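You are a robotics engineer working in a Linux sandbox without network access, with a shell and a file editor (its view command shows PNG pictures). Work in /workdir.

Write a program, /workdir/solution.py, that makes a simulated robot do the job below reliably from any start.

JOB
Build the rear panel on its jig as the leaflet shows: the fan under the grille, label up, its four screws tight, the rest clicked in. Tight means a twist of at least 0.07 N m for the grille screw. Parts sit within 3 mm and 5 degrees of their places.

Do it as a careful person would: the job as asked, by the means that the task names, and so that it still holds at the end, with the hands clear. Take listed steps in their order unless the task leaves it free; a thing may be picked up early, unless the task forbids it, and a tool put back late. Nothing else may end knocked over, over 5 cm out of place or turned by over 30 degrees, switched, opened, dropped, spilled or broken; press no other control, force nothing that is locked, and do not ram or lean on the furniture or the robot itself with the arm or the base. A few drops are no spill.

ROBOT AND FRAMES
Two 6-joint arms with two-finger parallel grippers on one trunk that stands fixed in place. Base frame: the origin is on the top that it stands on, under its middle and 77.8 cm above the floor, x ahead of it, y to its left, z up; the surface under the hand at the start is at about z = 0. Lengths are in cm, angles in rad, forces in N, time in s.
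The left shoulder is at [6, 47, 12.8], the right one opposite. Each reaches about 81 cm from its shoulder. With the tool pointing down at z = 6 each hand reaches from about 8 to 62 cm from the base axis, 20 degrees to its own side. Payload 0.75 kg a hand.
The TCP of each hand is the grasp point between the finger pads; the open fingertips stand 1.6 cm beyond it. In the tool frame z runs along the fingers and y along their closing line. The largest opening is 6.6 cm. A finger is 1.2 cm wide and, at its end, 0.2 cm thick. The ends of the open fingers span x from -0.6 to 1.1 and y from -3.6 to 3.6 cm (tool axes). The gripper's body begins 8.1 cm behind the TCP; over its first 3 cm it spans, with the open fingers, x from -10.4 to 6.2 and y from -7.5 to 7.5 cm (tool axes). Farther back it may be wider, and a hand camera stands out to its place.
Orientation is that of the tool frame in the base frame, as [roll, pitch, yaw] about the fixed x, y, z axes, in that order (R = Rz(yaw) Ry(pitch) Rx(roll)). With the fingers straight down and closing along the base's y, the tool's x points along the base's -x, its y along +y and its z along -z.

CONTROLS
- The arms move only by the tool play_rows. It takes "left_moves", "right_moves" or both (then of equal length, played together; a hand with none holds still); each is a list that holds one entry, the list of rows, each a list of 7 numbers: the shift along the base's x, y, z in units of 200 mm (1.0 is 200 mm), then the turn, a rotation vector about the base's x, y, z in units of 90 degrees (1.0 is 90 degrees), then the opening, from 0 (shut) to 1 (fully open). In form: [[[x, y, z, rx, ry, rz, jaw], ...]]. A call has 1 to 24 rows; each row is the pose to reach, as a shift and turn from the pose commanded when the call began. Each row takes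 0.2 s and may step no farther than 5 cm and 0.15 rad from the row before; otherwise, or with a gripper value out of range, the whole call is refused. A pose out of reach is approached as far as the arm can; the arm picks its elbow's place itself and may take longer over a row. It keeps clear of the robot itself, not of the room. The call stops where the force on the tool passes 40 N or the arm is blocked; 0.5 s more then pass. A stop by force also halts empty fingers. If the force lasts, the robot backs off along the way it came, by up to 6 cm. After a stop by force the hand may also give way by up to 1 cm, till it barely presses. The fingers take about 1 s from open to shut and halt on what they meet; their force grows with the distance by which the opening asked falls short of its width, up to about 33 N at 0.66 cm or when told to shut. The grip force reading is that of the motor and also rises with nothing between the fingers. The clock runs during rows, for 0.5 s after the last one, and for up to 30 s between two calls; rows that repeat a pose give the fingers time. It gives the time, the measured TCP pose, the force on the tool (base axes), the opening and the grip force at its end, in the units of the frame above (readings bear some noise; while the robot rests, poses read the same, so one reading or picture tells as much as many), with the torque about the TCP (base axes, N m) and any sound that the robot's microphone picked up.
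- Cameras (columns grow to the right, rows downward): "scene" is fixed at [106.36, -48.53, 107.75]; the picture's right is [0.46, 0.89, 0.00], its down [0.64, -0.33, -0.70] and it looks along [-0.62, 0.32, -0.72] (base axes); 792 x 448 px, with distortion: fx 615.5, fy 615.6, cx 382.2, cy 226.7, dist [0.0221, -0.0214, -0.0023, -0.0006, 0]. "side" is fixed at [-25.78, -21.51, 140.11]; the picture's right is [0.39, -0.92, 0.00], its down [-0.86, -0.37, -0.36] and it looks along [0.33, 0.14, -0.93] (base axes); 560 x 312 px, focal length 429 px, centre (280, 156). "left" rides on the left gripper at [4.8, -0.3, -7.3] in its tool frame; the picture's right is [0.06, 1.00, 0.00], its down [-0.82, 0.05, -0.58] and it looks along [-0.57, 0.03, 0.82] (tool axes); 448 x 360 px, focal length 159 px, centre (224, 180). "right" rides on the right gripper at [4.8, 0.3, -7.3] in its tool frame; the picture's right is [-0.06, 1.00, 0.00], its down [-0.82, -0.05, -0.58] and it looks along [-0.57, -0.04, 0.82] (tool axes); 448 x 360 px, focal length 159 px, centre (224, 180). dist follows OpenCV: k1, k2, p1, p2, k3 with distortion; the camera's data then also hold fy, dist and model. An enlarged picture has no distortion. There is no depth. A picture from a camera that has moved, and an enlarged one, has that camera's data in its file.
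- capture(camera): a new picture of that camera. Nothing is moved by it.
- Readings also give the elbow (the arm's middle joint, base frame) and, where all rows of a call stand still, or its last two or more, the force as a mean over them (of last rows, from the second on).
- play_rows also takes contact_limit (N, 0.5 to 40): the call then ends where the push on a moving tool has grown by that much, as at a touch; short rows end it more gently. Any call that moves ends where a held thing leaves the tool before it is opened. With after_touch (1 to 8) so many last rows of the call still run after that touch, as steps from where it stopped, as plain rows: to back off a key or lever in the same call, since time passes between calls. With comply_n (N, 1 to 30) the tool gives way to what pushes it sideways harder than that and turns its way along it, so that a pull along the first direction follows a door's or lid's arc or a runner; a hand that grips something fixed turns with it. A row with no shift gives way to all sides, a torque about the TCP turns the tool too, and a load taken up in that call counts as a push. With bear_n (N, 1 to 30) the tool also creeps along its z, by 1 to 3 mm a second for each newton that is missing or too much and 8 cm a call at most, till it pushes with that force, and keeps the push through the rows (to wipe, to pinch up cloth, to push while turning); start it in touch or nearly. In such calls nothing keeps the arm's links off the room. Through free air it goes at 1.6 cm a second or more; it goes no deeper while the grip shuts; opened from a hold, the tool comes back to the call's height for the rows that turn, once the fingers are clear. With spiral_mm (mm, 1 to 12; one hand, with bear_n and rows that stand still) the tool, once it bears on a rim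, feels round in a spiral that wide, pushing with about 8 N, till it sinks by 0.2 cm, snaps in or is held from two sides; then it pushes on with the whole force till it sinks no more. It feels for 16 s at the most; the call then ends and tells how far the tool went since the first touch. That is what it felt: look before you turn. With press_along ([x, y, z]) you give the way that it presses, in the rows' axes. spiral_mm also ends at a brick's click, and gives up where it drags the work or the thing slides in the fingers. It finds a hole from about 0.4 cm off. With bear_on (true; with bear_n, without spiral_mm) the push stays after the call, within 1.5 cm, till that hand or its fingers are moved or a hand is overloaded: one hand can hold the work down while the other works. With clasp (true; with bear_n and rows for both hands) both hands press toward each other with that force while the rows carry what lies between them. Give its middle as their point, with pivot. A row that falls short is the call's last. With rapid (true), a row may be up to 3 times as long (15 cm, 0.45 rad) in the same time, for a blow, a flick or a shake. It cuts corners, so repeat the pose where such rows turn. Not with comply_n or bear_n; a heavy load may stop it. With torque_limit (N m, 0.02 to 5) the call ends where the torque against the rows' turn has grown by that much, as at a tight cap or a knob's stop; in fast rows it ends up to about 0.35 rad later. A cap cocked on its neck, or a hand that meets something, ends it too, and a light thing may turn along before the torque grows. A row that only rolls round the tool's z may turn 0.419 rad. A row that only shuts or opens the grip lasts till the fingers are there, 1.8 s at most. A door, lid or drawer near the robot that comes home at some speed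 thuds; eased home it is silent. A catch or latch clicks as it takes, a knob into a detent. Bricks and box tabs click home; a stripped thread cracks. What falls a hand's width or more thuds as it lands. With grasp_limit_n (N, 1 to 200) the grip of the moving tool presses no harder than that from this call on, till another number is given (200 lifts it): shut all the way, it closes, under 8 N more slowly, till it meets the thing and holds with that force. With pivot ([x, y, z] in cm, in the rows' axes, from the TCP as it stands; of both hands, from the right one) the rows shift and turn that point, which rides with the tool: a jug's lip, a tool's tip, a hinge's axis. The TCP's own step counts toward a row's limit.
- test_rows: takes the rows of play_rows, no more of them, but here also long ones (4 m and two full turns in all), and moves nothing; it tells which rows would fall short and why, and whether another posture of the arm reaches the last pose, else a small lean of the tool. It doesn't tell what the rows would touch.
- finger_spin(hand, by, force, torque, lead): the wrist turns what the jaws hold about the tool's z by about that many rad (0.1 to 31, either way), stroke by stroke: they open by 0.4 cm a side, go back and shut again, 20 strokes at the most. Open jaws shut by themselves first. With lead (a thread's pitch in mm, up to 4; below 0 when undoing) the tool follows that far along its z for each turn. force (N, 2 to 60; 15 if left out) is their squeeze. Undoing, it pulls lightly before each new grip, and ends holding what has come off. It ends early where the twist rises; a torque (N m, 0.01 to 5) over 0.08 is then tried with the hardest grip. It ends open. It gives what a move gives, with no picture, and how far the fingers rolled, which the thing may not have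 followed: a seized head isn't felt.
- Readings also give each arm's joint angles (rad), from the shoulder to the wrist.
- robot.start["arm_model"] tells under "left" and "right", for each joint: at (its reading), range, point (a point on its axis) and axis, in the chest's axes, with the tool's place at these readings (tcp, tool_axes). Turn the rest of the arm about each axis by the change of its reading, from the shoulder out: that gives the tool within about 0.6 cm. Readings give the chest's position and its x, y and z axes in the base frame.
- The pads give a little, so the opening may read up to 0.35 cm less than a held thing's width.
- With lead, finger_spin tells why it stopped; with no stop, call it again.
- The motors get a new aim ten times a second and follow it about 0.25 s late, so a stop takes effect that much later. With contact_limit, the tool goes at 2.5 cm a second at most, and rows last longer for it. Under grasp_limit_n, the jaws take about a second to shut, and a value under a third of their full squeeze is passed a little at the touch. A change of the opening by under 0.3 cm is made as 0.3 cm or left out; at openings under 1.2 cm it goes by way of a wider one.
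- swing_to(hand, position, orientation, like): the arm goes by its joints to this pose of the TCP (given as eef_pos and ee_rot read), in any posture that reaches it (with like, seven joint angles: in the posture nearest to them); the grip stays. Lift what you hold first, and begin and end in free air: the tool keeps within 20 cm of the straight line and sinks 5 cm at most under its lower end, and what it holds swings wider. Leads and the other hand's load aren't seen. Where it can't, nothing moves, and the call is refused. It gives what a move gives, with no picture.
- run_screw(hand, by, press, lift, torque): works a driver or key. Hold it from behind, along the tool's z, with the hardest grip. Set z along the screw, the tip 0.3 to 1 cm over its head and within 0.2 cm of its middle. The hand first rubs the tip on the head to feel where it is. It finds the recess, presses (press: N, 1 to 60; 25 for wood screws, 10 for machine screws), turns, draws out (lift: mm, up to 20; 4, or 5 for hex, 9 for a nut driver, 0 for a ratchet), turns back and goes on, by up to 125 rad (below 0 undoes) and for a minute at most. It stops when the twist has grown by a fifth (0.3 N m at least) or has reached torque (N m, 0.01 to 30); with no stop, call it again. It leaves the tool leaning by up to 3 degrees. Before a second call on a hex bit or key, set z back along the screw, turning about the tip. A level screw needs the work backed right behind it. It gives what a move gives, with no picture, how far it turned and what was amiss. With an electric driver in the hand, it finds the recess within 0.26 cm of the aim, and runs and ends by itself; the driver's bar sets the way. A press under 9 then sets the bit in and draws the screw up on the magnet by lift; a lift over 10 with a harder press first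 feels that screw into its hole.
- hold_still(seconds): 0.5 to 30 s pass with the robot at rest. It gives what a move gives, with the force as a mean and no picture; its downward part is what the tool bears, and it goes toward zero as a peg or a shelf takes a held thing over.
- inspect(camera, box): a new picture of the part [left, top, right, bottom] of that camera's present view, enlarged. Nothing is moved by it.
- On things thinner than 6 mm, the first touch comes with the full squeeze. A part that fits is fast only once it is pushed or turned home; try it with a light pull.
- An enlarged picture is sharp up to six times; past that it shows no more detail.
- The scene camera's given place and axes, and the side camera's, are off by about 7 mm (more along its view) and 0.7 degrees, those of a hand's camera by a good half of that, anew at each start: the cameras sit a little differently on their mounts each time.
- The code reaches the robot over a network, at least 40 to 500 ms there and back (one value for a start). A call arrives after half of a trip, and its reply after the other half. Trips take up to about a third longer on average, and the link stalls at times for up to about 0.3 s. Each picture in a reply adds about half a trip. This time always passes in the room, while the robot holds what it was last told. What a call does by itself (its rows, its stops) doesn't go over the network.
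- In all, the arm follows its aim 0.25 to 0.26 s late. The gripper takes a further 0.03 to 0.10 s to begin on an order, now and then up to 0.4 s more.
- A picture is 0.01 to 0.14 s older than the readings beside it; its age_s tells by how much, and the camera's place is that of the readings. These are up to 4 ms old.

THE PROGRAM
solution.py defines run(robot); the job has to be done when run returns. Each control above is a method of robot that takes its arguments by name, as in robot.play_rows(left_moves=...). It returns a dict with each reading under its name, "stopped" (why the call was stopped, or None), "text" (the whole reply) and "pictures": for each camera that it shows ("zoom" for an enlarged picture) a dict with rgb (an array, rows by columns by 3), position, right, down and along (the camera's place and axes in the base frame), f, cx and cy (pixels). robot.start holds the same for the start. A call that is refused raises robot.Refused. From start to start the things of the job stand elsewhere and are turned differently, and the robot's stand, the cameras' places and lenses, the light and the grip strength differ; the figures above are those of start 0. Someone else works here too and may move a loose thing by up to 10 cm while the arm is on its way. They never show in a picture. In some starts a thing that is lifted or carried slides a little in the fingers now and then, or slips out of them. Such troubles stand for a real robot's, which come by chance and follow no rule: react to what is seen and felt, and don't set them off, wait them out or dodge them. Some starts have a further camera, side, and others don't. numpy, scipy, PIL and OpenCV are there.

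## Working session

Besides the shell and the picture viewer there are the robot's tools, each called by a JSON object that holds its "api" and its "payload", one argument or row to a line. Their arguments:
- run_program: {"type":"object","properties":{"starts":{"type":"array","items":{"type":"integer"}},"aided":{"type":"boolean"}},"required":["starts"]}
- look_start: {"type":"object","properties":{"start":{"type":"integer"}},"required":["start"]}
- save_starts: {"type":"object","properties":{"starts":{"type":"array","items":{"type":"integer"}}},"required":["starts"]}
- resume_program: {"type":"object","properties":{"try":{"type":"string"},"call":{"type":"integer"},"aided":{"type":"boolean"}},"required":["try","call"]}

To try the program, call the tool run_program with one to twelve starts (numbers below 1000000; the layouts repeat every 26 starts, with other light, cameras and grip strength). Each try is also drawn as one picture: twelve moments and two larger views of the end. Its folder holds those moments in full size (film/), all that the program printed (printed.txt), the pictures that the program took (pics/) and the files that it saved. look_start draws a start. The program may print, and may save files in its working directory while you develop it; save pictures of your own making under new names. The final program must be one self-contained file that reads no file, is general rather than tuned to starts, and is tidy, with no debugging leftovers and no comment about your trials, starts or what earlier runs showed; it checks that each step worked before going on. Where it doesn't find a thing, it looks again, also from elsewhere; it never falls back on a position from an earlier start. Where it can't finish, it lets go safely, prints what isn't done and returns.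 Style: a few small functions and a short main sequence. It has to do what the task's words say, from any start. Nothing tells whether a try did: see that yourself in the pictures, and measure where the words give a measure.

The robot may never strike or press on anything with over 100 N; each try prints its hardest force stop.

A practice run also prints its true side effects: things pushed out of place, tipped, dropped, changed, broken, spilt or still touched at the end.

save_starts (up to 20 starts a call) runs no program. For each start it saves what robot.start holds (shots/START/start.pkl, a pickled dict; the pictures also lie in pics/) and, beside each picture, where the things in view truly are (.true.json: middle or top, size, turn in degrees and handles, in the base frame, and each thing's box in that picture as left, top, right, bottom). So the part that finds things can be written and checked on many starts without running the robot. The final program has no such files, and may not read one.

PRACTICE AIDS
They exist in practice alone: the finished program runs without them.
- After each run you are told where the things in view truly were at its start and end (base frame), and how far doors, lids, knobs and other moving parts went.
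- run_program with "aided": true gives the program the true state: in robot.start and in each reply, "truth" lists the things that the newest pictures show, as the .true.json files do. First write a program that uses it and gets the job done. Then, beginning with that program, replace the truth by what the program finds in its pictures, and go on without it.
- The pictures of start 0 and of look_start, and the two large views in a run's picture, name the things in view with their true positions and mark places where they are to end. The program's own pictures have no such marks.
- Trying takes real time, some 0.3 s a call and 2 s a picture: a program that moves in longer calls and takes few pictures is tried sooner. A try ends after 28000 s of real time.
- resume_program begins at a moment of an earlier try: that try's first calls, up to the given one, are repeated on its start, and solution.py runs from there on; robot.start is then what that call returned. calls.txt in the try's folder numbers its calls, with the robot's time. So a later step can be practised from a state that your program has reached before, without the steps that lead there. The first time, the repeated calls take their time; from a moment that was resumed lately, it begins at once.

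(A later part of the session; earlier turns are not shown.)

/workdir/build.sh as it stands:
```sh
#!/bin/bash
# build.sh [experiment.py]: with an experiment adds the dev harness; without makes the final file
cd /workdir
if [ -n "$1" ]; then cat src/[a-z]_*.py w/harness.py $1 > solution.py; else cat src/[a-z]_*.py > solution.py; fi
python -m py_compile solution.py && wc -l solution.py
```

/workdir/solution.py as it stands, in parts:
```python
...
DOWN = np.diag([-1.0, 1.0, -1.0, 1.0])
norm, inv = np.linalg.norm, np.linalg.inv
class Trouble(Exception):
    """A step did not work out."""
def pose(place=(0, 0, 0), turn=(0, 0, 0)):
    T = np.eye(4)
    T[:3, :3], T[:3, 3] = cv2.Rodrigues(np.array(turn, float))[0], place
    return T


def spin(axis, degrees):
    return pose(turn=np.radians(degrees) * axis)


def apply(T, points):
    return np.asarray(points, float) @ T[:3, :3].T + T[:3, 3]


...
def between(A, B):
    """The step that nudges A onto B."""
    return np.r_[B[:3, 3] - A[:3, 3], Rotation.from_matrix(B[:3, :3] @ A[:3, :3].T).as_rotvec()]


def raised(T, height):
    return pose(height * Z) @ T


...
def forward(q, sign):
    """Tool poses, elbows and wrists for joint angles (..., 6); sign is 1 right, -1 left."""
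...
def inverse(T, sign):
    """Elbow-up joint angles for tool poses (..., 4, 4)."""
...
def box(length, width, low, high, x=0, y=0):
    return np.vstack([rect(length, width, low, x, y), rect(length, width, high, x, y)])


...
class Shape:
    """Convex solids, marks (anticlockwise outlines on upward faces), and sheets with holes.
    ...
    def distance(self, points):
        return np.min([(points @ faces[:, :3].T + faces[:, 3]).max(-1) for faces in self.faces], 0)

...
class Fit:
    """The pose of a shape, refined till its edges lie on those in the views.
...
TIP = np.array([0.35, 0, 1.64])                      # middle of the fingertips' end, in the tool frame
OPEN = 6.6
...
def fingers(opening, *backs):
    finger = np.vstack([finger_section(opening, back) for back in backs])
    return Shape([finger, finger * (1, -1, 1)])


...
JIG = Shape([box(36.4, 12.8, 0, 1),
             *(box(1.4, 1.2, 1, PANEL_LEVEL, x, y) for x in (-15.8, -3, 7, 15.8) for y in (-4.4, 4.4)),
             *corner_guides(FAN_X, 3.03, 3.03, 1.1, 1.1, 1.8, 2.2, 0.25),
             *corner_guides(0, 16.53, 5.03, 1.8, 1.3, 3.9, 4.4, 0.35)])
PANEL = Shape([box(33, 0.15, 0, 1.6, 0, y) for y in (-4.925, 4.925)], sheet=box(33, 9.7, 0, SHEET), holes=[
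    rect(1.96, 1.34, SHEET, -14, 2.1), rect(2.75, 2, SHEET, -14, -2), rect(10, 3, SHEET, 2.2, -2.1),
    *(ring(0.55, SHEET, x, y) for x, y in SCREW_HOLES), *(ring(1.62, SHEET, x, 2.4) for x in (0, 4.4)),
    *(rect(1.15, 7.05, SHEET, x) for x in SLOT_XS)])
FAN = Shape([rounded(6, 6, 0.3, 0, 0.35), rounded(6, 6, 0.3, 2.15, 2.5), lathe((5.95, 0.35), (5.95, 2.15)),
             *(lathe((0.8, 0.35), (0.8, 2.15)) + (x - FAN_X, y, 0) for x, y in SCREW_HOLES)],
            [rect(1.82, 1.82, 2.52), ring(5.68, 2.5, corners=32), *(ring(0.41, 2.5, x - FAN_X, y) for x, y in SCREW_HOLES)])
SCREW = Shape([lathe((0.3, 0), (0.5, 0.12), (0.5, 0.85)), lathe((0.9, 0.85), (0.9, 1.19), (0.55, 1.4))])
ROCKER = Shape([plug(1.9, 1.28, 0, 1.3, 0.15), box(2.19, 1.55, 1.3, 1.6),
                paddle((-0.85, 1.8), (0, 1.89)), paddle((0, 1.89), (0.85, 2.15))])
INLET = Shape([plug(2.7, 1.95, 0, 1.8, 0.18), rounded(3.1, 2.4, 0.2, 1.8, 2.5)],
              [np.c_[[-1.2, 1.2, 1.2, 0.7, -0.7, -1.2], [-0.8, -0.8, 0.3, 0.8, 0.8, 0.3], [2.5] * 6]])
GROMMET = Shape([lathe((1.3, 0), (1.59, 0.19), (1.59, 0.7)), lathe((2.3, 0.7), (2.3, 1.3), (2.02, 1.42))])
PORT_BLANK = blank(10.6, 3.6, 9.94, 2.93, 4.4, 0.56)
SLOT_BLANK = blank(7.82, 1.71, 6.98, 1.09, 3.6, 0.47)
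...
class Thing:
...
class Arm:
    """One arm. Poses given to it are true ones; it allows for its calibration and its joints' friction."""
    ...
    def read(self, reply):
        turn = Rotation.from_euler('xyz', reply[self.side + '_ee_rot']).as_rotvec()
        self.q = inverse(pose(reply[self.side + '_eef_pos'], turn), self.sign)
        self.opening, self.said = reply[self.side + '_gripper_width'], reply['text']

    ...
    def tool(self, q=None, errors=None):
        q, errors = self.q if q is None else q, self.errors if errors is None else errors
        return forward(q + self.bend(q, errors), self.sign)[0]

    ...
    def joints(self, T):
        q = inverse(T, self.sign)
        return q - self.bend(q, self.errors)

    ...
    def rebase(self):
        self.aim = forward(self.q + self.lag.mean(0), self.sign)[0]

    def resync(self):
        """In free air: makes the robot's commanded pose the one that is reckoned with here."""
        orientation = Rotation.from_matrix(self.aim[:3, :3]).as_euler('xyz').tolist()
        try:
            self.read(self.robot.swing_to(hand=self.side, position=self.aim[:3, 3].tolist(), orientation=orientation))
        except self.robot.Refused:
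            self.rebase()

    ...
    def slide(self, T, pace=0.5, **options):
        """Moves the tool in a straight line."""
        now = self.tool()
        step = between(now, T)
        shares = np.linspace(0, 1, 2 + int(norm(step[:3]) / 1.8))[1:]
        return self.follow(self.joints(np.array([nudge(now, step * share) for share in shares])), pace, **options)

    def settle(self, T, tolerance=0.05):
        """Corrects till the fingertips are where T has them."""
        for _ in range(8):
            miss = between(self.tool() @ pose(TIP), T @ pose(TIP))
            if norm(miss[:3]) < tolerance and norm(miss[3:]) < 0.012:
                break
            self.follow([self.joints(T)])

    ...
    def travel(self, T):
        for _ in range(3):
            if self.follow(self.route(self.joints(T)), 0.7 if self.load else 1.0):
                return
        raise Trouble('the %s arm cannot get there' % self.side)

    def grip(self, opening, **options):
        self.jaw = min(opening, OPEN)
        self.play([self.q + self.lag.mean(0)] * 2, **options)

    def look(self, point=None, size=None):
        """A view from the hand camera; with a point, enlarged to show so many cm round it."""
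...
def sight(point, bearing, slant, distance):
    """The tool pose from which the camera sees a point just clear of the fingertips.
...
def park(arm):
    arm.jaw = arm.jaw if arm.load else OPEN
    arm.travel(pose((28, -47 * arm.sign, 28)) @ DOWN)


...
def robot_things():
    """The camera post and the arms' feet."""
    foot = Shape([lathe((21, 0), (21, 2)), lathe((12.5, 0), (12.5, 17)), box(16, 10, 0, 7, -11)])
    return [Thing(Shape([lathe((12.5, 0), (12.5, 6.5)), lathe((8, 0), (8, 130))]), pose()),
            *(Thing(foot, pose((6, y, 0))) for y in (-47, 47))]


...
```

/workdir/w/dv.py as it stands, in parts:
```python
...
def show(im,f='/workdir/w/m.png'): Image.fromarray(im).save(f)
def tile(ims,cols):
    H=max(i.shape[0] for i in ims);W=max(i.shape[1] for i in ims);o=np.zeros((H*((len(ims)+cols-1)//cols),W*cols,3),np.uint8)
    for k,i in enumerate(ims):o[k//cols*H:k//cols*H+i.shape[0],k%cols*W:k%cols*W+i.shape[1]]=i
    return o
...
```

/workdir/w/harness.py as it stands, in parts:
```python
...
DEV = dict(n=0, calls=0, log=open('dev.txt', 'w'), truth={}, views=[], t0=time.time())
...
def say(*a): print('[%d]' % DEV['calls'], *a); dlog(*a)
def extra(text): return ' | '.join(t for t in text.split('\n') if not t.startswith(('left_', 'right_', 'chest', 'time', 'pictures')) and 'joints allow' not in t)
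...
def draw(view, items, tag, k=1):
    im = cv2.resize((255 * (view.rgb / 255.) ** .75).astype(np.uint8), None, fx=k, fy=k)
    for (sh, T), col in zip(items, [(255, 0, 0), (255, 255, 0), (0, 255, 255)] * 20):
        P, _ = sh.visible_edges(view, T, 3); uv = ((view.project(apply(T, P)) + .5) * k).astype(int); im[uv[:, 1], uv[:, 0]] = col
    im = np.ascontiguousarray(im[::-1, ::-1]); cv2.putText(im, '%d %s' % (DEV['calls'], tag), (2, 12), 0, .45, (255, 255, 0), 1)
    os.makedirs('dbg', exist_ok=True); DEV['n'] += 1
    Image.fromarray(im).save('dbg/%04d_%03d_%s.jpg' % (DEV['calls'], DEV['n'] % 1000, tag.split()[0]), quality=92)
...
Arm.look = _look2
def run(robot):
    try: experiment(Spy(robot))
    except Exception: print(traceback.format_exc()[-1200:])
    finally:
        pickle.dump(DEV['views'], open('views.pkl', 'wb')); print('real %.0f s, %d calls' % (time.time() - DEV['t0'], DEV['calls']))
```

View /workdir/w/m.png

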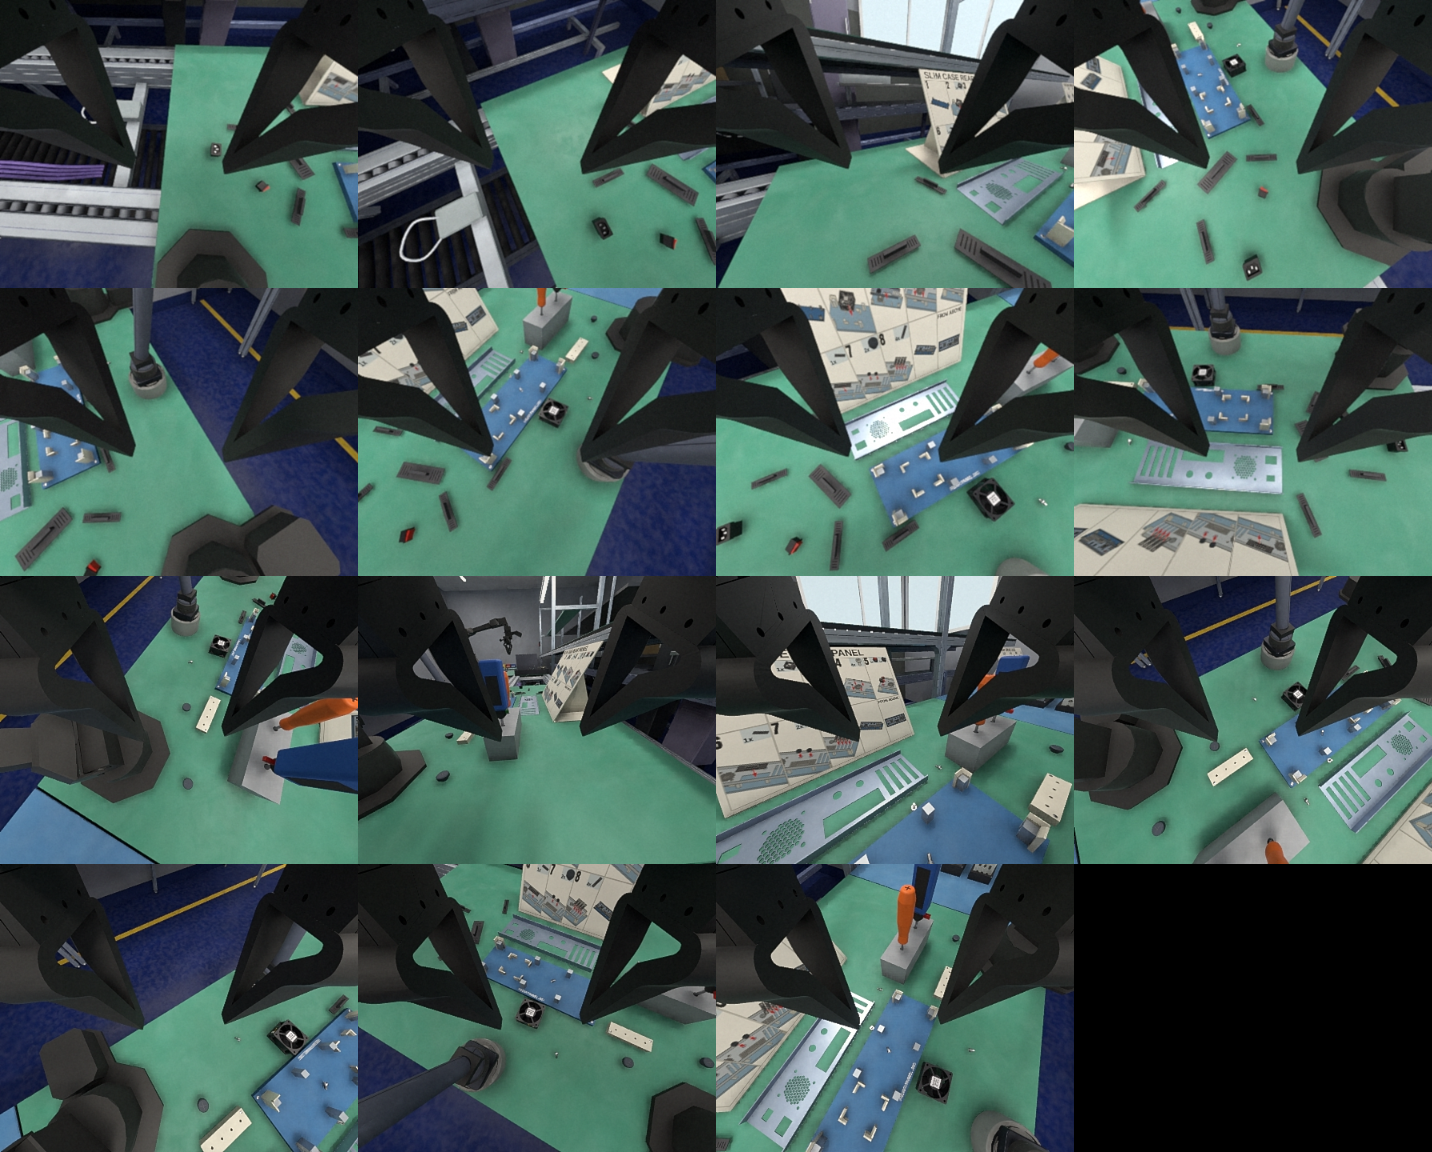

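View /workdir/start0/pics/000_scene.png

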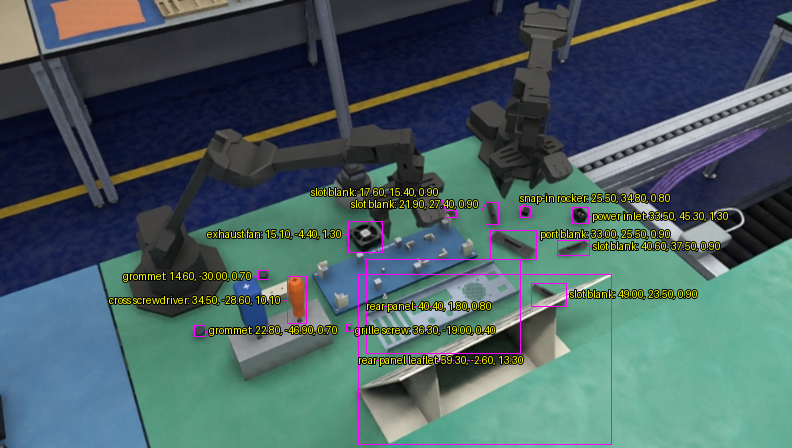

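```bash
cd /workdir && python - <<'E'
import json,glob
for f in sorted(glob.glob('shots/0/pics/*.true.json')):
    d=json.load(open(f))
    print(f)
    for t in (d if isinstance(d,list) else d.get('things',d)):
        if 'side' in f: print('  ',{k:v for k,v in t.items() if k!='box'})
E
head -c 2500 w/sum.txt; tail -5 runs/013_start0/calls.txt | cut -c1-200
```

```text
shots/0/pics/000_left.true.json
shots/0/pics/000_right.true.json
shots/0/pics/000_scene.true.json
shots/0/pics/000_side.true.json
   {'name': 'exhaust fan', 'centre': [15.1, -4.4, 1.3], 'size': [6.0, 6.0, 2.5], 'yaw': -85.0, 'tilt': 0, 'foot_top_z': [0.0, 2.5]}
   {'name': 'rear panel', 'centre': [40.4, 1.8, 0.8], 'size': [33.0, 10.0, 1.6], 'yaw': -90.0, 'tilt': 0, 'foot_top_z': [0.0, 1.6]}
   {'name': 'grille screw', 'centre': [32.8, -8.6, 0.7], 'size': [0.9, 0.9, 1.4], 'yaw': 41.0, 'tilt': 180, 'foot_top_z': [0.0, 1.4]}
   {'name': 'grille screw', 'centre': [26.7, -5.8, 1.4], 'size': [0.9, 0.9, 1.4], 'yaw': -34.0, 'tilt': 75, 'foot_top_z': [0.7, 2.0]}
   {'name': 'grille screw', 'centre': [36.3, -19.0, 0.4], 'size': [0.9, 0.9, 1.4], 'yaw': 0.0, 'tilt': 75, 'foot_top_z': [-0.3, 1.0]}
   {'name': 'power inlet', 'centre': [33.5, 45.3, 1.3], 'size': [3.1, 2.4, 2.5], 'yaw': 176.0, 'tilt': 0, 'foot_top_z': [0.0, 2.5]}
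   {'name': 'snap-in rocker', 'centre': [25.5, 34.8, 0.8], 'size': [2.2, 1.6, 2.2], 'yaw': -49.0, 'tilt': 82, 'foot_top_z': [-0.2, 1.7]}
   {'name': 'port blank', 'centre': [33.0, 25.5, 0.9], 'size': [10.6, 3.6, 1.7], 'yaw': -155.0, 'tilt': 0, 'foot_top_z': [0.0, 1.7]}
   {'name': 'grommet', 'centre': [22.8, -46.9, 0.7], 'size': [2.3, 2.3, 1.4], 'yaw': 113.0, 'tilt': 0, 'foot_top_z': [0.0, 1.5]}
   {'name': 'grommet', 'centre': [14.6, -30.0, 0.7], 'size': [2.3, 2.3, 1.4], 'yaw': 161.0, 'tilt': 0, 'foot_top_z': [0.0, 1.5]}
   {'name': 'slot blank', 'centre': [49.0, 23.5, 0.9], 'size': [1.7, 7.8, 1.7], 'yaw': -67.0, 'tilt': 0, 'foot_top_z': [0.0, 1.7]}
   {'name': 'slot blank', 'centre': [40.6, 37.5, 0.9], 'size': [1.7, 7.8, 1.7], 'yaw': 177.0, 'tilt': 0, 'foot_top_z': [0.0, 1.7]}
   {'name': 'slot blank', 'centre': [21.9, 27.4, 0.9], 'size': [1.7, 7.8, 1.7], 'yaw': -115.0, 'tilt': 0, 'foot_top_z': [0.0, 1.7]}
   {'name': 'slot blank', 'centre': [17.6, 15.4, 0.9], 'size': [1.7, 7.8, 1.7], 'yaw': -177.0, 'tilt': 0, 'foot_top_z': [0.0, 1.7]}
   {'name': 'cross screwdriver', 'centre': [34.5, -28.6, 10.1], 'size': [3.2, 2.8, 19.0], 'yaw': -90.0, 'tilt': 1, 'foot_top_z': [0.6, 19.6]}
   {'name': 'rear panel leaflet', 'centre': [59.3, -2.6, 13.3], 'size': [42.0, 19.3, 26.5], 'yaw': -89.0, 'tilt': 0, 'foot_top_z': [0.0, 26.5]}
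===== 0 ['scene', 'right', 'left', 'side'] [35.98, 21.41, 22.73] [34.87, -6.2, 22.6] [106.36 -48.53 107.75] [6.0, 47.0, 0.0]
   cross screwdriver [34.5, -28.6, 10.1] -90.0 1 
   exhaust fan [15.1, -4.4, 1.3] -85.0 0 
   grille screw [26.7, -5.8, 1.4] -34.0 75 
   grille screw [32.8, -8.6, 0.7] 41.0 180 
   grille screw [36.3, -19.0, 0.4] 0.0 75 
   grommet [14.6, -30.0, 0.7] 161.0 0 
   grommet [22.8, -46.9, 0.7] 113.0 0 
   port blank [33.0, 25.5, 0.9] -155.0 0 
   power inlet [33.5, 45.3, 1.3] 176.0 0 
   rear panel [40.4, 1.8, 0.8] -90.0 0 
   rear panel leaflet [59.3, -2.6, 13.3] -89.0 0 
   slot blank [17.6, 15.4, 0.9] -177.0 0 
   slot blank [21.9, 27.4, 0.9] -115.0 0 
   slot blank [40.6, 37.5, 0.9] 177.0 0 
   slot blank [49.0, 23.5, 0.9] -67.0 0 
   snap-in rocker [25.5, 34.8, 0.8] -49.0 82 
===== 1 ['scene', 'right', 'left', 'side'] [27.7, 39.48, 27.74] [39.57, -47.04, 20.46] [-13.66 -56.97  96.01] [6.0, 47.0, 0.0]
   electric cross screwdriver [34.4, -27.3, 15.9] -90.0 0 
   exhaust fan [8.3, 15.4, 1.3] -27.0 0 
   grille screw [11.7, -6.6, 0.4] -133.0 75 
   grille screw [15.2, -9.6, 0.4] -131.0 75 
   grille screw [4.7, -21.3, 0.4] -16.0 75 
   grommet [12.2, -15.3, 0.7] 167.0 0 
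   grommet [25.5, -29.4, 0.7] 157.0 0 
   port blank [45.8, 38.3, 0.9] -70.0 0 
   power inlet [29.9, 48.1, 1.3] -120.0 0 
   rear panel [42.3, 10.1, 0.8] -86.0 0 
   slot blank [17.7, 31.5, 0.9] 57.0 0 
   slot blank [21.8, 52.3, 0.9] 44.0 0 
   slot blank [37.4, 34.0, 0.9] -176.0 0 
   slot blank [43.6, 56.5, 0.9] 78.0 0 
   snap-in rocker [6.3, 32.8, 0.8] 10.0 82 
   {'name': 'way bar (green end pushed in: it drives in; red: o', 'centre': [33.9, -27.3, 10.8], 'moves': 'slides', 'axis': [-1.0, 0.0, -0.01], 'now': 0.5, 'shut_open': [-0.5, 0.5]}
===== 2 ['scene', 'right', 'left', 'side'] [32.06, 15.04, 22.72] [34.62, -7.65, 22.58] [-36.42 -67.37 112.93] [6.0, 47.0, 0.0]
   cross screwdriver [34.5, -28.6, 10.1] -90.0 1 
   exhaust fan [10.2, -1.2, 1.3] -179.0 0 
   grille screw [0.2, -12.2, 0.4] 9.0 75 
   grille screw [26.9, -4.4, 1.4] -161.0 75 
   grille screw [28.4, -8.6, 1.4] 108.0 75 
   grommet [13.9, -29.7, 0.7] 71.0 0 
   grommet [15.5, -12.5, 0.7] -99.0 0 
   port blank [53.3, 27.6, 0.9] 126.0 0 
   power inlet [10.0, 11.9, 1.3] 58.0 0 
   rear panel [41.4, -1.6, 0.8] -87.0 0 
   rear panel leaflet [61.4, -9.9, 13.3] -84.0 0 
   slot blank [14.8, 18.6, 0.9] 4.0 0 
   slot blank [20.5, 26.6, 0.9] 14.0 0 
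   slot blank [31.3, 27.4, 0.9] -28.0 0 
   slot blank [99 250.3 s play_rows
100 250.7 s capture
101 254.9 s play_rows
102 255.5 s capture
103 260.1 s play_rows
```

```bash
cd /workdir && sed -n '1,12p;46,53p' runs/013_start0/dev.txt | cut -c1-260; grep -h "leaflet" w/sum.txt | awk '{print $4,$5,$7}' | tr '\n' ';'; ls runs/00[3-7]*/pics | head -40 | tr '\n' ' '
```

```text
[1] play_rows left {'left_moves': 6} t 1.9 [31.43, 25.23, 36.39] F [1.1, -0.2, -4.3] w 6.59 0.0  
[2] play_rows right {'right_moves': 7} t 4.2 [31.37, -11.55, 39.56] F [1.3, 1.1, -3.5] w 6.59 0.2  
[3] play_rows left {'left_moves': 9} t 6.8 [27.71, 47.02, 28.86] F [5.6, -0.9, 2.5] w 6.59 0.0  
[4] swing_to left {'hand': 'left', 'position': [27.44, 47.06, 28.43], 'orientation': [3.14, 0.02, 3.14]} t 7.9 [27.48, 47.06, 28.32] F [2.2, 1.1, 4.5] w 6.59 0.1  
[5] play_rows right {'right_moves': 13} t 11.4 [27.67, -47.0, 29.26] F [6.4, -0.5, 5.4] w 6.59 0.1  
[6] swing_to right {'hand': 'right', 'position': [27.57, -47.06, 28.57], 'orientation': [-3.14, 0.03, -3.14]} t 12.4 [27.72, -47.13, 28.32] F [4.5, -0.9, 4.3] w 6.59 0.1  
[7] play_rows left {'left_moves': 15} t 16.3 [19.71, 9.69, 23.16] F [-2.9, 7.7, -2.9] w 6.59 0.0  
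[8] fit jig share 0.37 moved [  0.36   0.6    3.01   8.7  -17.8    1.39] at [25.7  -1.73  3.01]
[8] fit jig share 0.61 moved [ 0.34 -0.32 -0.36  0.97 -0.32  0.14] at [25.61 -0.15 -0.36]
[8] fit jig share 0.31 moved [  0.19  -0.73   2.36   7.27 -11.17   0.26] at [25.37  1.94  2.36]
[8] fit jig share 0.33 moved [ -0.02  -0.37   3.88   6.98 -10.65   0.27] at [25.16  2.3   3.88]
[8] fit jig share 0.78 moved [ 0.29 -0.39 -0.2   1.65  0.3   0.26] at [25.56 -0.22 -0.2 ]
[29] play_rows left {'left_moves': 21} t 69.5 [27.24, 16.43, 14.32] F [6.3, -4.7, 1.0] w 6.59 0.1  
[30] fit jig share 0.85 moved [-0.04  0.01 -0.   -0.04  0.01 -0.03] at [26.6  -1.79 -0.  ]
[31] play_rows left {'left_moves': 2} t 72.0 [27.26, 16.43, 14.37] F [-0.6, -0.3, -2.1] w 2.55 0.1  
[32] fit x share 0.79 moved [-0.04 -0.13 -0.06  0.22 -0.06 -0.2 ] at [28.02 16.24 14.15]
[33] play_rows left {'left_moves': 2} t 73.8 [27.27, 16.38, 14.42] F [0.4, -2.7, -1.7] w 6.54 0.0  
[34] fit x share 0.81 moved [-0.02 -0.04  0.01  0.2   0.06 -0.1 ] at [28.05 16.33 14.25]
[35] play_rows left {'left_moves': 22} t 79.8 [27.1, 46.75, 28.63] F [0.2, -0.5, -4.4] w 6.54 0.2  
[36] play_rows right {'right_moves': 17} t 84.0 [19.44, -10.02, 23.34] F [3.3, 4.7, 4.0] w 6.59 0.2  
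[59.3, -2.6, -89.0;[61.4, -9.9, -84.0;[61.9, -1.5, -95.0;[61.0, 0.4, -88.0;[62.9, -4.5, -91.0;[55.4, -8.1, -95.0;[55.2, -12.2, -82.0;[53.6, -8.5, -89.0;runs/003_start1/pics: 000_left.json 000_left.png 000_right.json 000_right.png 000_scene.json 000_scene.png 000_side.json 000_side.png  runs/004_start1/pics: 000_left.json 000_left.png 000_right.json 000_right.png 000_scene.json 000_scene.png 000_side.json 000_side.png 001_zoom.json 001_zoom.png 002_zoom.json 002_zoom.png 003_zoom.json 003_zoom.png 004_zoom.json 004_zoom.png 005_zoom.json 005_zoom.png 006_zoom.json 006_zoom.png 007_zoom.json 007_zoom.png 008_zoom.json 008_zoom.png 009_zoom.json 009_zoom.png 011_zoom.json 011_zoom.png 012_zoom.json 
```

```bash
cd /workdir && cat > src/g_kinds.py <<'E'


# ---------------------------------------------------------------- how the parts are held

PADS = list(product((0, -0.2, 0.2), (0.65, 0.45, 0.27)))   # where a part may sit on the pads: across, behind the end
UPRIGHT, ROUND = np.eye(4), range(0, 360, 20)


class Kind:
    """A sort of part.

    It is so wide at its pinches (point, bearing of the fingers' breadth), looks the same when turned
    by its twins, and lies on the bench in one of its rests. grips are tool poses in its frame.
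    """

    def __init__(self, name, shape, width, pinches, twins=(0, 180), rests=(UPRIGHT,), leans=range(-40, 41, 10)):
        self.name, self.shape, self.width = name, shape, width
        self.twins = np.array([spin(Z, angle) for angle in twins])
        self.rests = [pose(-apply(T, shape.middle) * (1, 1, 0) - apply(T, shape.points)[:, 2].min() * Z) @ T for T in rests]
        low, high = shape.points.min(0), shape.points.max(0)
        grid = np.array(list(product(*(np.linspace(a, b, 2 + int((b - a) / 2.5)) for a, b in zip(low, high)))))
        self.skin = grid if len(grid) > 8 else shape.points[ConvexHull(shape.points).vertices]
        tips = fingers(width + 0.1, 0, 0.5, 1).points
        choices = [(pose(point) @ spin(Z, bearing) @ spin(Y, lean) @ spin(Z, flip) @ DOWN @ pose((across, 0, behind) - TIP),
                    2 * abs(across) - 3 * behind)
                   for (point, bearing), flip, lean, (across, behind) in product(pinches, (0, 180), leans, PADS)]
        self.grips, self.costs = map(np.array, zip(*(c for c in choices if shape.distance(apply(c[0], tips)).min() > 0.03)))


TUMBLING = range(-90, 91, 6)
FANS = Kind('fan', FAN, 6, [((0, 0, 1.9), 0), ((0, 0, 1.9), 90)], (0,))
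PANELS = Kind('panel', PANEL, 0.15, [((0, y, 0.95), 0) for y in (-4.925, 4.925)], (0,))
SCREWS = Kind('screw', SCREW, 0.9, [((0, 0, 1.02), 0)], ROUND, [spin(Y, 75), spin(Y, 180)], range(-150, 151, 6))
ROCKERS = Kind('rocker', ROCKER, 2.19, [((0, 0, 1.45), 90)], (0,), [UPRIGHT, spin(X, 82), spin(X, -82)], TUMBLING)
INLETS = Kind('inlet', INLET, 2.4, [((0, 0, 2.3), 0)], (0,))
GROMMETS = Kind('grommet', GROMMET, 2.3, [((0, 0, 1.05), 0)], ROUND)
PORT_BLANKS = Kind('port blank', PORT_BLANK, 0.56, [((0, 0, 1.4), 0)])
SLOT_BLANKS = Kind('slot blank', SLOT_BLANK, 0.47, [((0, 0, 1.4), 0)])


class Part(Thing):
    def __init__(self, kind, T):
        super().__init__(kind.shape, T)
        self.kind, self.home = kind, False

    def middle(self):
        return apply(self.T, self.shape.middle)
E
cat > src/h_handle.py <<'E'


# ---------------------------------------------------------------- picking and carrying

HOVER = 3.0


def tilt(T):
    """Degrees by which a tool leans from straight down."""
    return np.degrees(np.arccos(np.clip(-T[..., 2, 2], -1, 1)))


def gape(kind):
    return min(kind.width + 1.1, OPEN)


def hold_costs(arm, part, T, tilt_cost, usable=slice(None)):
    """For each grip: how awkward it is on the part at T, and the twin of T that suits it best."""
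    kind, costs = part.kind, np.full((len(part.kind.twins), len(part.kind.grips)), np.inf)
    costs[:, usable] = 0
    tools = T @ kind.twins[:, None] @ kind.grips
    live = (costs == 0) & (tilt(tools) < 60)
    for poses in (raised(tools, HOVER), tools @ pose(-HOVER * Z), tools):
        q = arm.joints(poses[live])
        gaps = arm.gaps(q, gape(kind), 0.3, [part])
        live[live], q = gaps > 0.04, q[gaps > 0.04]
    costs[:] = np.inf
    costs[live] = tilt(tools[live]) * tilt_cost + 3 * np.maximum(abs(q[:, 2] - 1.7) - 0.8, 0) + 0.1 * abs(q[:, 5])
    return costs.min(0), T @ kind.twins[costs.argmin(0)]


def best_move(arms, part, start, goal, tilt_cost):
    """The cheapest way to take the part from one pose to another: cost, arm, grip, both poses."""
    moves = []
    for arm in arms:
        taking, starts = hold_costs(arm, part, start, 0.03)
        leaving, goals = hold_costs(arm, part, goal, tilt_cost, np.isfinite(taking))
        best = np.argmin(taking + leaving + part.kind.costs)
        moves.append((taking[best] + leaving[best] + part.kind.costs[best], arm, part.kind.grips[best], starts[best], goals[best]))
    return min(moves, key=lambda move: move[0])


def free_spots(part, things):
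    """Places on the bench with room for the part, those that both arms reach first."""
    spots = np.array([(x, y, 0.0) for x in range(8, 48, 3) for y in range(-30, 31, 3)])
    others = [t for t in things if t is not part]
    room = np.min([t.shape.distance(apply(inv(t.T), spots + 0.4 * Z)) for t in others], 0) - part.shape.radius
    far = np.hypot(spots[:, 0] - 6, abs(spots[:, 1]) + 47)
    order = np.argsort(far - 4 * np.minimum(room, 4))
    return spots[order][room[order] > 1.5]


def plan(arms, part, goal):
    """The next move toward the goal: straight there, or to a spot from which that is easier."""
    direct = best_move(arms, part, part.T, goal, 0.12)
    best, total = direct, direct[0] - 6
    if total > -6:
        onward = {}
        for spot, rest, yaw in product(free_spots(part, arms[0].things)[:12:3], part.kind.rests, range(0, 360, 30)):
            stage = pose(spot) @ spin(Z, yaw) @ rest
            first = best_move(arms, part, part.T, stage, 0.03)
            cost = first[0] + best_move(arms, part, stage, goal, 0.12)[0] if np.isfinite(first[0]) else np.inf
            best, total = (first, cost) if cost < total else (best, total)
    if not np.isfinite(best[0]):
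        raise Trouble('no way to move the ' + part.kind.name)
    return (*best[1:], best is direct)


def watch(arm, part, size=None):
    """An enlarged view of the part, with what may stand in front of it."""
    view = arm.look(part.middle(), size or 2 * part.shape.radius + 1.5)
    view.blockers += [(t.shape, t.T) for t in arm.things if t is not part and norm(t.T[:2, 3] - part.T[:2, 3]) < 22]
    return view


def refit(arm, part):
    fit = Fit([watch(arm, part)], part.shape, part.T, (0.4, 0.4, 0.08, 0.01, 0.01, 0.15), (24, 16, 10, 6, 4, 3))
    part.T = fit.T
    return fit.share


def gauge(arm):
    """Measures how the load sits in the fingers."""
    part = arm.load
    part.T = arm.tool() @ arm.held
    view = watch(arm, part)
    fit = Fit([view], part.shape, arm.tool() @ arm.held, (0.2, 0.1, 0.15, 0.04, 0.1, 0.04), (16, 10, 6, 4, 3), arm.tool())
    part.T, arm.held = fit.T, inv(arm.tool()) @ fit.T
    return fit.share


def pick(arm, part, grip):
    arm.jaw = gape(part.kind)
    arm.travel(part.T @ grip @ pose(-HOVER * Z))
    refit(arm, part)
    arm.slide(part.T @ grip @ pose(-0.8 * Z))
    arm.settle(part.T @ grip, 0.08)
    arm.grip(0)
    arm.load, arm.held = part, inv(arm.tool()) @ part.T
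    arm.slide(raised(arm.tool(), HOVER))
    gauge(arm)


def hold_at(arm, T, tolerance=0.05):
    arm.settle(T @ inv(arm.held), tolerance)


def let_go(arm):
    part = arm.load
    part.T = arm.tool() @ arm.held
    arm.grip(gape(part.kind))
    arm.load = None
    arm.slide(arm.tool() @ pose(-HOVER * Z))
E
python - <<'E'
import re
s=open('/workdir/w/harness.py').read()
s=s.replace("def run(robot):", '''KINDS = {k.name: k for k in list(globals().values()) if isinstance(k, Kind)}
def save(tag, arms, things, **more):
    st = dict(call=DEV['calls'], more=more, arms=[{k: (things.index(v) if k == 'load' and v else v) for k, v in vars(a).items() if k not in ('robot', 'things')} for a in arms],
              things=[{**vars(t), 'kind': t.kind.name, 'shape': None} if isinstance(t, Part) else {**vars(t), 'shape': 'JIG' if t.shape is JIG else t.shape.solids} for t in things])
    pickle.dump(st, open('ck_%s.pkl' % tag, 'wb')); print('checkpoint', tag, DEV['calls'])
def restore(robot, run, tag):
    import glob
    st = pickle.load(open(glob.glob('/workdir/runs/%s_*/ck_%s.pkl' % (run, tag))[0], 'rb')); DEV['calls'] = st['call']; things = []; arms = []
    for d in st['things']:
        t = Part(KINDS[d['kind']], None) if 'kind' in d else Thing(JIG if isinstance(d['shape'], str) else Shape(d['shape']), None)
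        vars(t).update({k: v for k, v in d.items() if k not in ('kind', 'shape')}); things.append(t)
    for d in st['arms']:
        a = Arm.__new__(Arm); vars(a).update(d, robot=robot, things=things); a.load = None if d['load'] is None else things[d['load']]; arms.append(a)
    return arms, things, next(t for t in things if t.shape is JIG)
NAMES = {'exhaust fan': 'fan', 'rear panel': 'panel', 'grille screw': 'screw', 'power inlet': 'inlet', 'snap-in rocker': 'rocker', 'grommet': 'grommet', 'port blank': 'port blank', 'slot blank': 'slot blank'}
def true_part(t):
    k = KINDS[NAMES[t['name']]]; R = spin(Z, t['yaw'] + 90 * (k is SLOT_BLANKS)) @ spin(X if k is ROCKERS else Y, t['tilt'])
    return Part(k, pose(t['centre']) @ R @ pose(-k.shape.middle))
def truth(name): return [(t['centre'], t['yaw'], t['tilt']) for t in DEV['truth'] if name in t['name']]
def snap(arm, tag, point=None, size=8):
    v = arm.look(apply(arm.tool(), TIP) if point is None else point, size); draw(v, [], tag); return v
def deg(d): return np.r_[d[:3], np.degrees(d[3:])]
def run(robot):''')
open('/workdir/w/harness.py','w').write(s)
E
cat > exp/e2.py <<'E'
def experiment(robot):
    import glob, json
    errs, mounts, lags, jT = pickle.load(open('/workdir/runs/013_start0/cal.pkl', 'rb')); DEV['calls'] = 103
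    jig = Thing(JIG, jT); things = robot_things() + [jig]
    things.append(Thing(Shape([np.array([(x, y, z) for x in (-21, 21) for y, z in ((-9.65, 0), (9.65, 0), (-9, 2), (5, 26.5), (7, 26.5))])]), pose((59.3, -2.6, 0)) @ spin(Z, -89)))
    things.append(Thing(Shape([box(6, 15, 0, 7), box(5, 13, 0, 23)]), pose((34.5, -33, 0))))
    things.append(Thing(Shape([box(3, 9, 0, 1.5)]), pose((20, -25, 0))))
    T = [t for t in json.load(open('/workdir/shots/0/pics/000_side.true.json')) if t['name'] in NAMES]
    V = pickle.load(open('/workdir/runs/013_start0/views.pkl', 'rb'))
    for v in V:
        for t in v['truth']:
            if t['name'] in NAMES and all(norm(np.subtract(t['centre'], u['centre'])) > .5 for u in T): T.append(t); say(t)
    things += [true_part(t) for t in T]
    arms = []
    for i, side in enumerate(('left', 'right')):
        a = Arm.__new__(Arm); vars(a).update(robot=robot, side=side, sign=2 * i - 1, things=things, errors=errs[i], mount=mounts[i], lag=lags[i], jaw=OPEN, load=None, held=None)
        a.read(robot.start); a.rebase(); a.resync(); arms.append(a)
    L, R = arms
    # self-collision map
    for lean in (0, -15, -30):
      for yaw in (0, 90, 180):
        out = []
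        for r in (11, 13, 15, 17, 19, 21):
            G = pose((6 + r * .5, 47 - r * .866, 2)) @ spin(Z, -60) @ spin(Y, -lean) @ spin(Z, yaw) @ DOWN
            path = [forward(q, -1)[0] for q in np.linspace(L.q, inverse(G, -1), 5)[1:]]
            rows = [[*(between(L.aim, P) / np.repeat([20, np.pi / 2], 3)).tolist(), .5] for P in path]
            t = robot.test_rows(left_moves=[rows])['text']; out.append((r, np.round(inverse(G, -1)[[1, 2, 4]], 2).tolist(), extra(t)[:150]))
        pickle.dump(out, open('sc_%d_%d.pkl' % (lean, yaw), 'wb'))
    L.travel(sight((52, -2, 10), 0, 55, 30))
    for k, (y, z) in enumerate(product((12, 2, -8, -18), (6, 16))): snap(L, 'leaf%d' % k, (50.5 + z * .52, y - 1, z), 11)
    park(L)
    R.travel(sight((53, -18, 6), 15, 55, 22))
    snap(R, 'final', (53.5, -18, 6), 8)
    park(R)
    save('a', arms, things)
E
./build.sh exp/e2.py && python - <<'E'
import time;t=time.time()
import os;os.chdir('/tmp')
exec(open('/workdir/solution.py').read())
print(time.time()-t,{k:(len(v.grips),len(v.skin)) for k,v in KINDS.items()})
E
```

```text
947 solution.py
1.1533923149108887 {'fan': (324, 48), 'panel': (244, 180), 'screw': (918, 100), 'rocker': (558, 20), 'inlet': (162, 18), 'grommet': (162, 100), 'port blank': (106, 36), 'slot blank': (106, 20)}
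```

{"api": "resume_program", "payload": {
  "try": "013_start0",
  "call": 103,
  "aided": true
}}

```text
start 0: the program ran to its end; ended at 260 s after 0 calls; force stops 0; side effects: none; picture: runs/014_start0/film.png
truly, at the start (base frame, cm): exhaust fan middle [15.1, -4.4, 1.3], turned -85.0 degrees; rear panel middle [40.4, 1.8, 0.8], turned -90.0 degrees; grille screw middle [32.8, -8.6, 0.7], turned 41.0 degrees; grille screw middle [26.7, -5.8, 1.4], turned -34.0 degrees; grille screw middle [36.3, -19.0, 0.4], turned 0.0 degrees; power inlet middle [33.5, 45.3, 1.3], turned 176.0 degrees; snap-in rocker middle [25.5, 34.8, 0.8], turned -49.0 degrees; port blank middle [33.0, 25.5, 0.9], turned -155.0 degrees; grommet middle [22.8, -46.9, 0.7], turned 113.0 degrees; grommet middle [14.6, -30.0, 0.7], turned 161.0 degrees; slot blank middle [49.0, 23.5, 0.9], turned -67.0 degrees; slot blank middle [40.6, 37.5, 0.9], turned 177.0 degrees; slot blank middle [21.9, 27.4, 0.9], turned -115.0 degrees; slot blank middle [17.6, 15.4, 0.9], turned -177.0 degrees; cross screwdriver middle [34.5, -28.6, 10.1], turned -90.0 degrees; rear panel leaflet middle [59.3, -2.6, 13.3], turned -89.0 degrees
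truly, at the end (base frame, cm): exhaust fan middle [15.1, -4.4, 1.3], turned -85.0 degrees; rear panel middle [40.4, 1.8, 0.8], turned -90.0 degrees; grille screw middle [32.8, -8.6, 0.7], turned 41.0 degrees; grille screw middle [26.7, -5.8, 1.4], turned -34.0 degrees; grille screw middle [36.3, -19.0, 0.4], turned 0.0 degrees; power inlet middle [33.5, 45.3, 1.3], turned 176.0 degrees; snap-in rocker middle [25.5, 34.8, 0.8], turned -49.0 degrees; port blank middle [33.0, 25.5, 0.9], turned -155.0 degrees; grommet middle [22.8, -46.9, 0.7], turned 113.0 degrees; grommet middle [14.6, -30.0, 0.7], turned 161.0 degrees; slot blank middle [49.0, 23.5, 0.9], turned -67.0 degrees; slot blank middle [40.6, 37.5, 0.9], turned 177.0 degrees; slot blank middle [21.9, 27.4, 0.9], turned -115.0 degrees; slot blank middle [17.6, 15.4, 0.9], turned -177.0 degrees; electric cross screwdriver middle [34.4, -37.3, 15.9], turned -90.0 degrees; way bar (green end pushed in: it drives in; red: o middle [33.9, -37.3, 10.8], slid to 0.5 (shut -0.5, open 0.5)
truly, parts that move: way bar (green end pushed in: it drives in; red: o slides from -5 (shut) to 5 (open) mm: 5 at the start, 5 to 5 on the way, 5 at the end; exhaust fan rotor turns from 0 (shut) to 360 (open) degrees: 0 at the start, 0 to 0 on the way, 0 at the end
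Traceback (most recent call last):
  File "solution.py", line 909, in run
    try: experiment(Spy(robot))
         ~~~~~~~~~~^^^^^^^^^^^^
  File "solution.py", line 920, in experiment
    T = [t for t in json.load(open('/workdir/shots/0/pics/000_side.true.json')) if t['name'] in NAMES]
                                                                                   ~^^^^^^^^
TypeError: string indices must be integers, not 'str'

real 55 s, 103 calls
```

```bash
cd /workdir && python - <<'E'
import json
d=json.load(open('shots/0/pics/000_side.true.json'));print(type(d),list(d)[:5])
E
sed -i "s/000_side.true.json')) if/000_side.true.json'))['things'] if/" exp/e2.py; ./build.sh exp/e2.py
```

```text
<class 'dict'> ['time_s', 'things']
947 solution.py
```

{"api": "resume_program", "payload": {
  "try": "013_start0",
  "call": 103,
  "aided": true
}}

```text
start 0: the program ran to its end; ended at 303 s after 69 calls; force stops 0; side effects: none; picture: runs/015_start0/film.png
truly, at the start (base frame, cm): exhaust fan middle [15.1, -4.4, 1.3], turned -85.0 degrees; rear panel middle [40.4, 1.8, 0.8], turned -90.0 degrees; grille screw middle [32.8, -8.6, 0.7], turned 41.0 degrees; grille screw middle [26.7, -5.8, 1.4], turned -34.0 degrees; grille screw middle [36.3, -19.0, 0.4], turned 0.0 degrees; power inlet middle [33.5, 45.3, 1.3], turned 176.0 degrees; snap-in rocker middle [25.5, 34.8, 0.8], turned -49.0 degrees; port blank middle [33.0, 25.5, 0.9], turned -155.0 degrees; grommet middle [22.8, -46.9, 0.7], turned 113.0 degrees; grommet middle [14.6, -30.0, 0.7], turned 161.0 degrees; slot blank middle [49.0, 23.5, 0.9], turned -67.0 degrees; slot blank middle [40.6, 37.5, 0.9], turned 177.0 degrees; slot blank middle [21.9, 27.4, 0.9], turned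 -115.0 degrees; slot blank middle [17.6, 15.4, 0.9], turned -177.0 degrees; cross screwdriver middle [34.5, -28.6, 10.1], turned -90.0 degrees; rear panel leaflet middle [59.3, -2.6, 13.3], turned -89.0 degrees
truly, at the end (base frame, cm): exhaust fan middle [15.1, -4.4, 1.3], turned -85.0 degrees; rear panel middle [40.4, 1.8, 0.8], turned -90.0 degrees; grille screw middle [26.7, -5.8, 1.4], turned -34.0 degrees; grille screw middle [36.3, -19.0, 0.4], turned 0.0 degrees; power inlet middle [33.5, 45.3, 1.3], turned 176.0 degrees; snap-in rocker middle [25.5, 34.8, 0.8], turned -49.0 degrees; port blank middle [33.0, 25.5, 0.9], turned -155.0 degrees; grommet middle [22.8, -46.9, 0.7], turned 113.0 degrees; grommet middle [14.6, -30.0, 0.7], turned 161.0 degrees; slot blank middle [49.0, 23.5, 0.9], turned -67.0 degrees; slot blank middle [40.6, 37.5, 0.9], turned 177.0 degrees; slot blank middle [21.9, 27.4, 0.9], turned -115.0 degrees; slot blank middle [17.6, 15.4, 0.9], turned -177.0 degrees; electric cross screwdriver middle [34.4, -37.3, 15.9], turned -90.0 degrees; way bar (green end pushed in: it drives in; red: o middle [33.9, -37.3, 10.8], slid to 0.5 (shut -0.5, open 0.5); cross screwdriver middle [34.5, -28.6, 10.1], turned -90.0 degrees
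truly, parts that move: way bar (green end pushed in: it drives in; red: o slides from -5 (shut) to 5 (open) mm: 5 at the start, 5 to 5 on the way, 5 at the end; electric cross screwdriver shaft turns from 0 (shut) to 360 (open) degrees: 0 at the start, 0 to 0 on the way, 0 at the end
[103] {'name': 'grille screw', 'centre': [8.8, -14.6, 0.4], 'size': [0.9, 0.9, 1.4], 'yaw': -157.0, 'tilt': 75, 'foot_top_z': [-0.3, 1.0]}
checkpoint a 172
real 13 s, 172 calls
```

```bash
cd /workdir && python - <<'E'
import sys; sys.path.insert(0,'w')
from dv import *
for f in sorted(glob.glob('runs/015_start0/sc_*.pkl')):
    o=pickle.load(open(f,'rb')); print(f[-12:],[(r,q,t[:0] if 'short' not in t and 'not' not in t else t[:110]) for r,q,t in o if 1][:4])
V=pickle.load(open('runs/015_start0/views.pkl','rb'))
show(tile([v['rgb'][::-1,::-1] for v in V],3))
E
cat runs/015_start0/calls.txt | sed -n '100,108p'
```

```text
sc_-15_0.pkl [(11, [-0.34, 2.73, 1.02], "left hand would fall short: row 4 (row 4: the arm would meet the robot's body; short by 2.6 cm and 0.087 rad; "), (13, [-0.27, 2.66, 1.01], ''), (15, [-0.2, 2.6, 1.01], ''), (17, [-0.14, 2.53, 1.01], '')]
_-15_180.pkl [(11, [-0.34, 2.73, 1.02], "left hand would fall short: row 4 (row 4: the arm would meet the robot's body; short by 1.2 cm and 0.087 rad; "), (13, [-0.27, 2.66, 1.01], 'left hand would fall short: row 4 (row 4: joint 6 at its end (1 is at the shoulder); short by 0.8 cm and 0.052'), (15, [-0.2, 2.6, 1.01], 'left hand would fall short: row 4 (row 4: joint 6 at its end (1 is at the shoulder); short by 0.8 cm and 0.052'), (17, [-0.14, 2.53, 1.01], 'left hand would fall short: row 4 (row 4: joint 6 at its end (1 is at the shoulder); short by 0.8 cm and 0.052')]
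c_-15_90.pkl [(11, [-0.34, 2.73, 1.02], "left hand would fall short: row 4 (row 4: the arm would meet the robot's body; short by 8.2 cm and 0.157 rad; "), (13, [-0.27, 2.66, 1.01], "left hand would fall short: row 4 (row 4: the arm would meet the robot's body; short by 6.0 cm and 0.105 rad; "), (15, [-0.2, 2.6, 1.01], "left hand would fall short: row 4 (row 4: the arm would meet the robot's body; short by 2.3 cm and 0.035 rad; "), (17, [-0.14, 2.53, 1.01], '')]
sc_-30_0.pkl [(11, [-0.1, 2.6, 1.17], "left hand would fall short: row 4 (row 4: the arm would meet the robot's body; short by 2.5 cm and 0.087 rad; "), (13, [-0.05, 2.53, 1.18], ''), (15, [0.01, 2.46, 1.2], ''), (17, [0.06, 2.39, 1.22], '')]
_-30_180.pkl [(11, [-0.1, 2.6, 1.17], 'left hand would fall short: row 4 (row 4: joint 6 at its end (1 is at the shoulder); short by 0.8 cm and 0.052'), (13, [-0.05, 2.53, 1.18], 'left hand would fall short: row 4 (row 4: joint 6 at its end (1 is at the shoulder); short by 0.8 cm and 0.052'), (15, [0.01, 2.46, 1.2], 'left hand would fall short: row 4 (row 4: joint 6 at its end (1 is at the shoulder); short by 0.8 cm and 0.052'), (17, [0.06, 2.39, 1.22], 'left hand would fall short: row 4 (row 4: joint 6 at its end (1 is at the shoulder); short by 0.8 cm and 0.052')]
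c_-30_90.pkl [(11, [-0.1, 2.6, 1.17], "left hand would fall short: row 4 (row 4: the arm would meet the robot's body; short by 7.3 cm and 0.209 rad; "), (13, [-0.05, 2.53, 1.18], "left hand would fall short: row 4 (row 4: the arm would meet the robot's body; short by 4.6 cm and 0.14 rad; n"), (15, [0.01, 2.46, 1.2], ''), (17, [0.06, 2.39, 1.22], '')]
0/sc_0_0.pkl [(11, [-0.61, 2.86, 0.89], "left hand would fall short: row 4 (row 4: the arm would meet the robot's body; short by 3.8 cm and 0.122 rad; "), (13, [-0.51, 2.81, 0.85], "left hand would fall short: row 4 (row 4: the arm would meet the robot's body; short by 1.8 cm and 0.052 rad; "), (15, [-0.42, 2.75, 0.81], ''), (17, [-0.34, 2.69, 0.79], '')]
sc_0_180.pkl [(11, [-0.61, 2.86, 0.89], "left hand would fall short: row 4 (row 4: the arm would meet the robot's body; short by 5.5 cm and 0.349 rad; "), (13, [-0.51, 2.81, 0.85], "left hand would fall short: row 4 (row 4: the arm would meet the robot's body; short by 1.9 cm and 0.122 rad; "), (15, [-0.42, 2.75, 0.81], 'left hand would fall short: row 4 (row 4: joint 6 at its end (1 is at the shoulder); short by 0.7 cm and 0.035'), (17, [-0.34, 2.69, 0.79], 'left hand would fall short: row 4 (row 4: joint 6 at its end (1 is at the shoulder); short by 0.7 cm and 0.035')]
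/sc_0_90.pkl [(11, [-0.61, 2.86, 0.89], "left hand would fall short: row 3, 4 (row 3: the arm would meet the robot's body; short by 1.2 cm and 0.017 ra"), (13, [-0.51, 2.81, 0.85], "left hand would fall short: row 4 (row 4: the arm would meet the robot's body; short by 7.2 cm and 0.105 rad; "), (15, [-0.42, 2.75, 0.81], "left hand would fall short: row 4 (row 4: the arm would meet the robot's body; short by 5.0 cm and 0.07 rad; n"), (17, [-0.34, 2.69, 0.79], "left hand would fall short: row 4 (row 4: the arm would meet the robot's body; short by 0.9 cm and 0.017 rad; ")]
100 250.7 s capture
101 254.9 s play_rows
102 255.5 s capture
103 260.1 s play_rows
104 261.3 s swing_to
105 262.4 s swing_to
106 262.7 s test_rows
107 263.1 s test_rows
108 263.4 s test_rows
```

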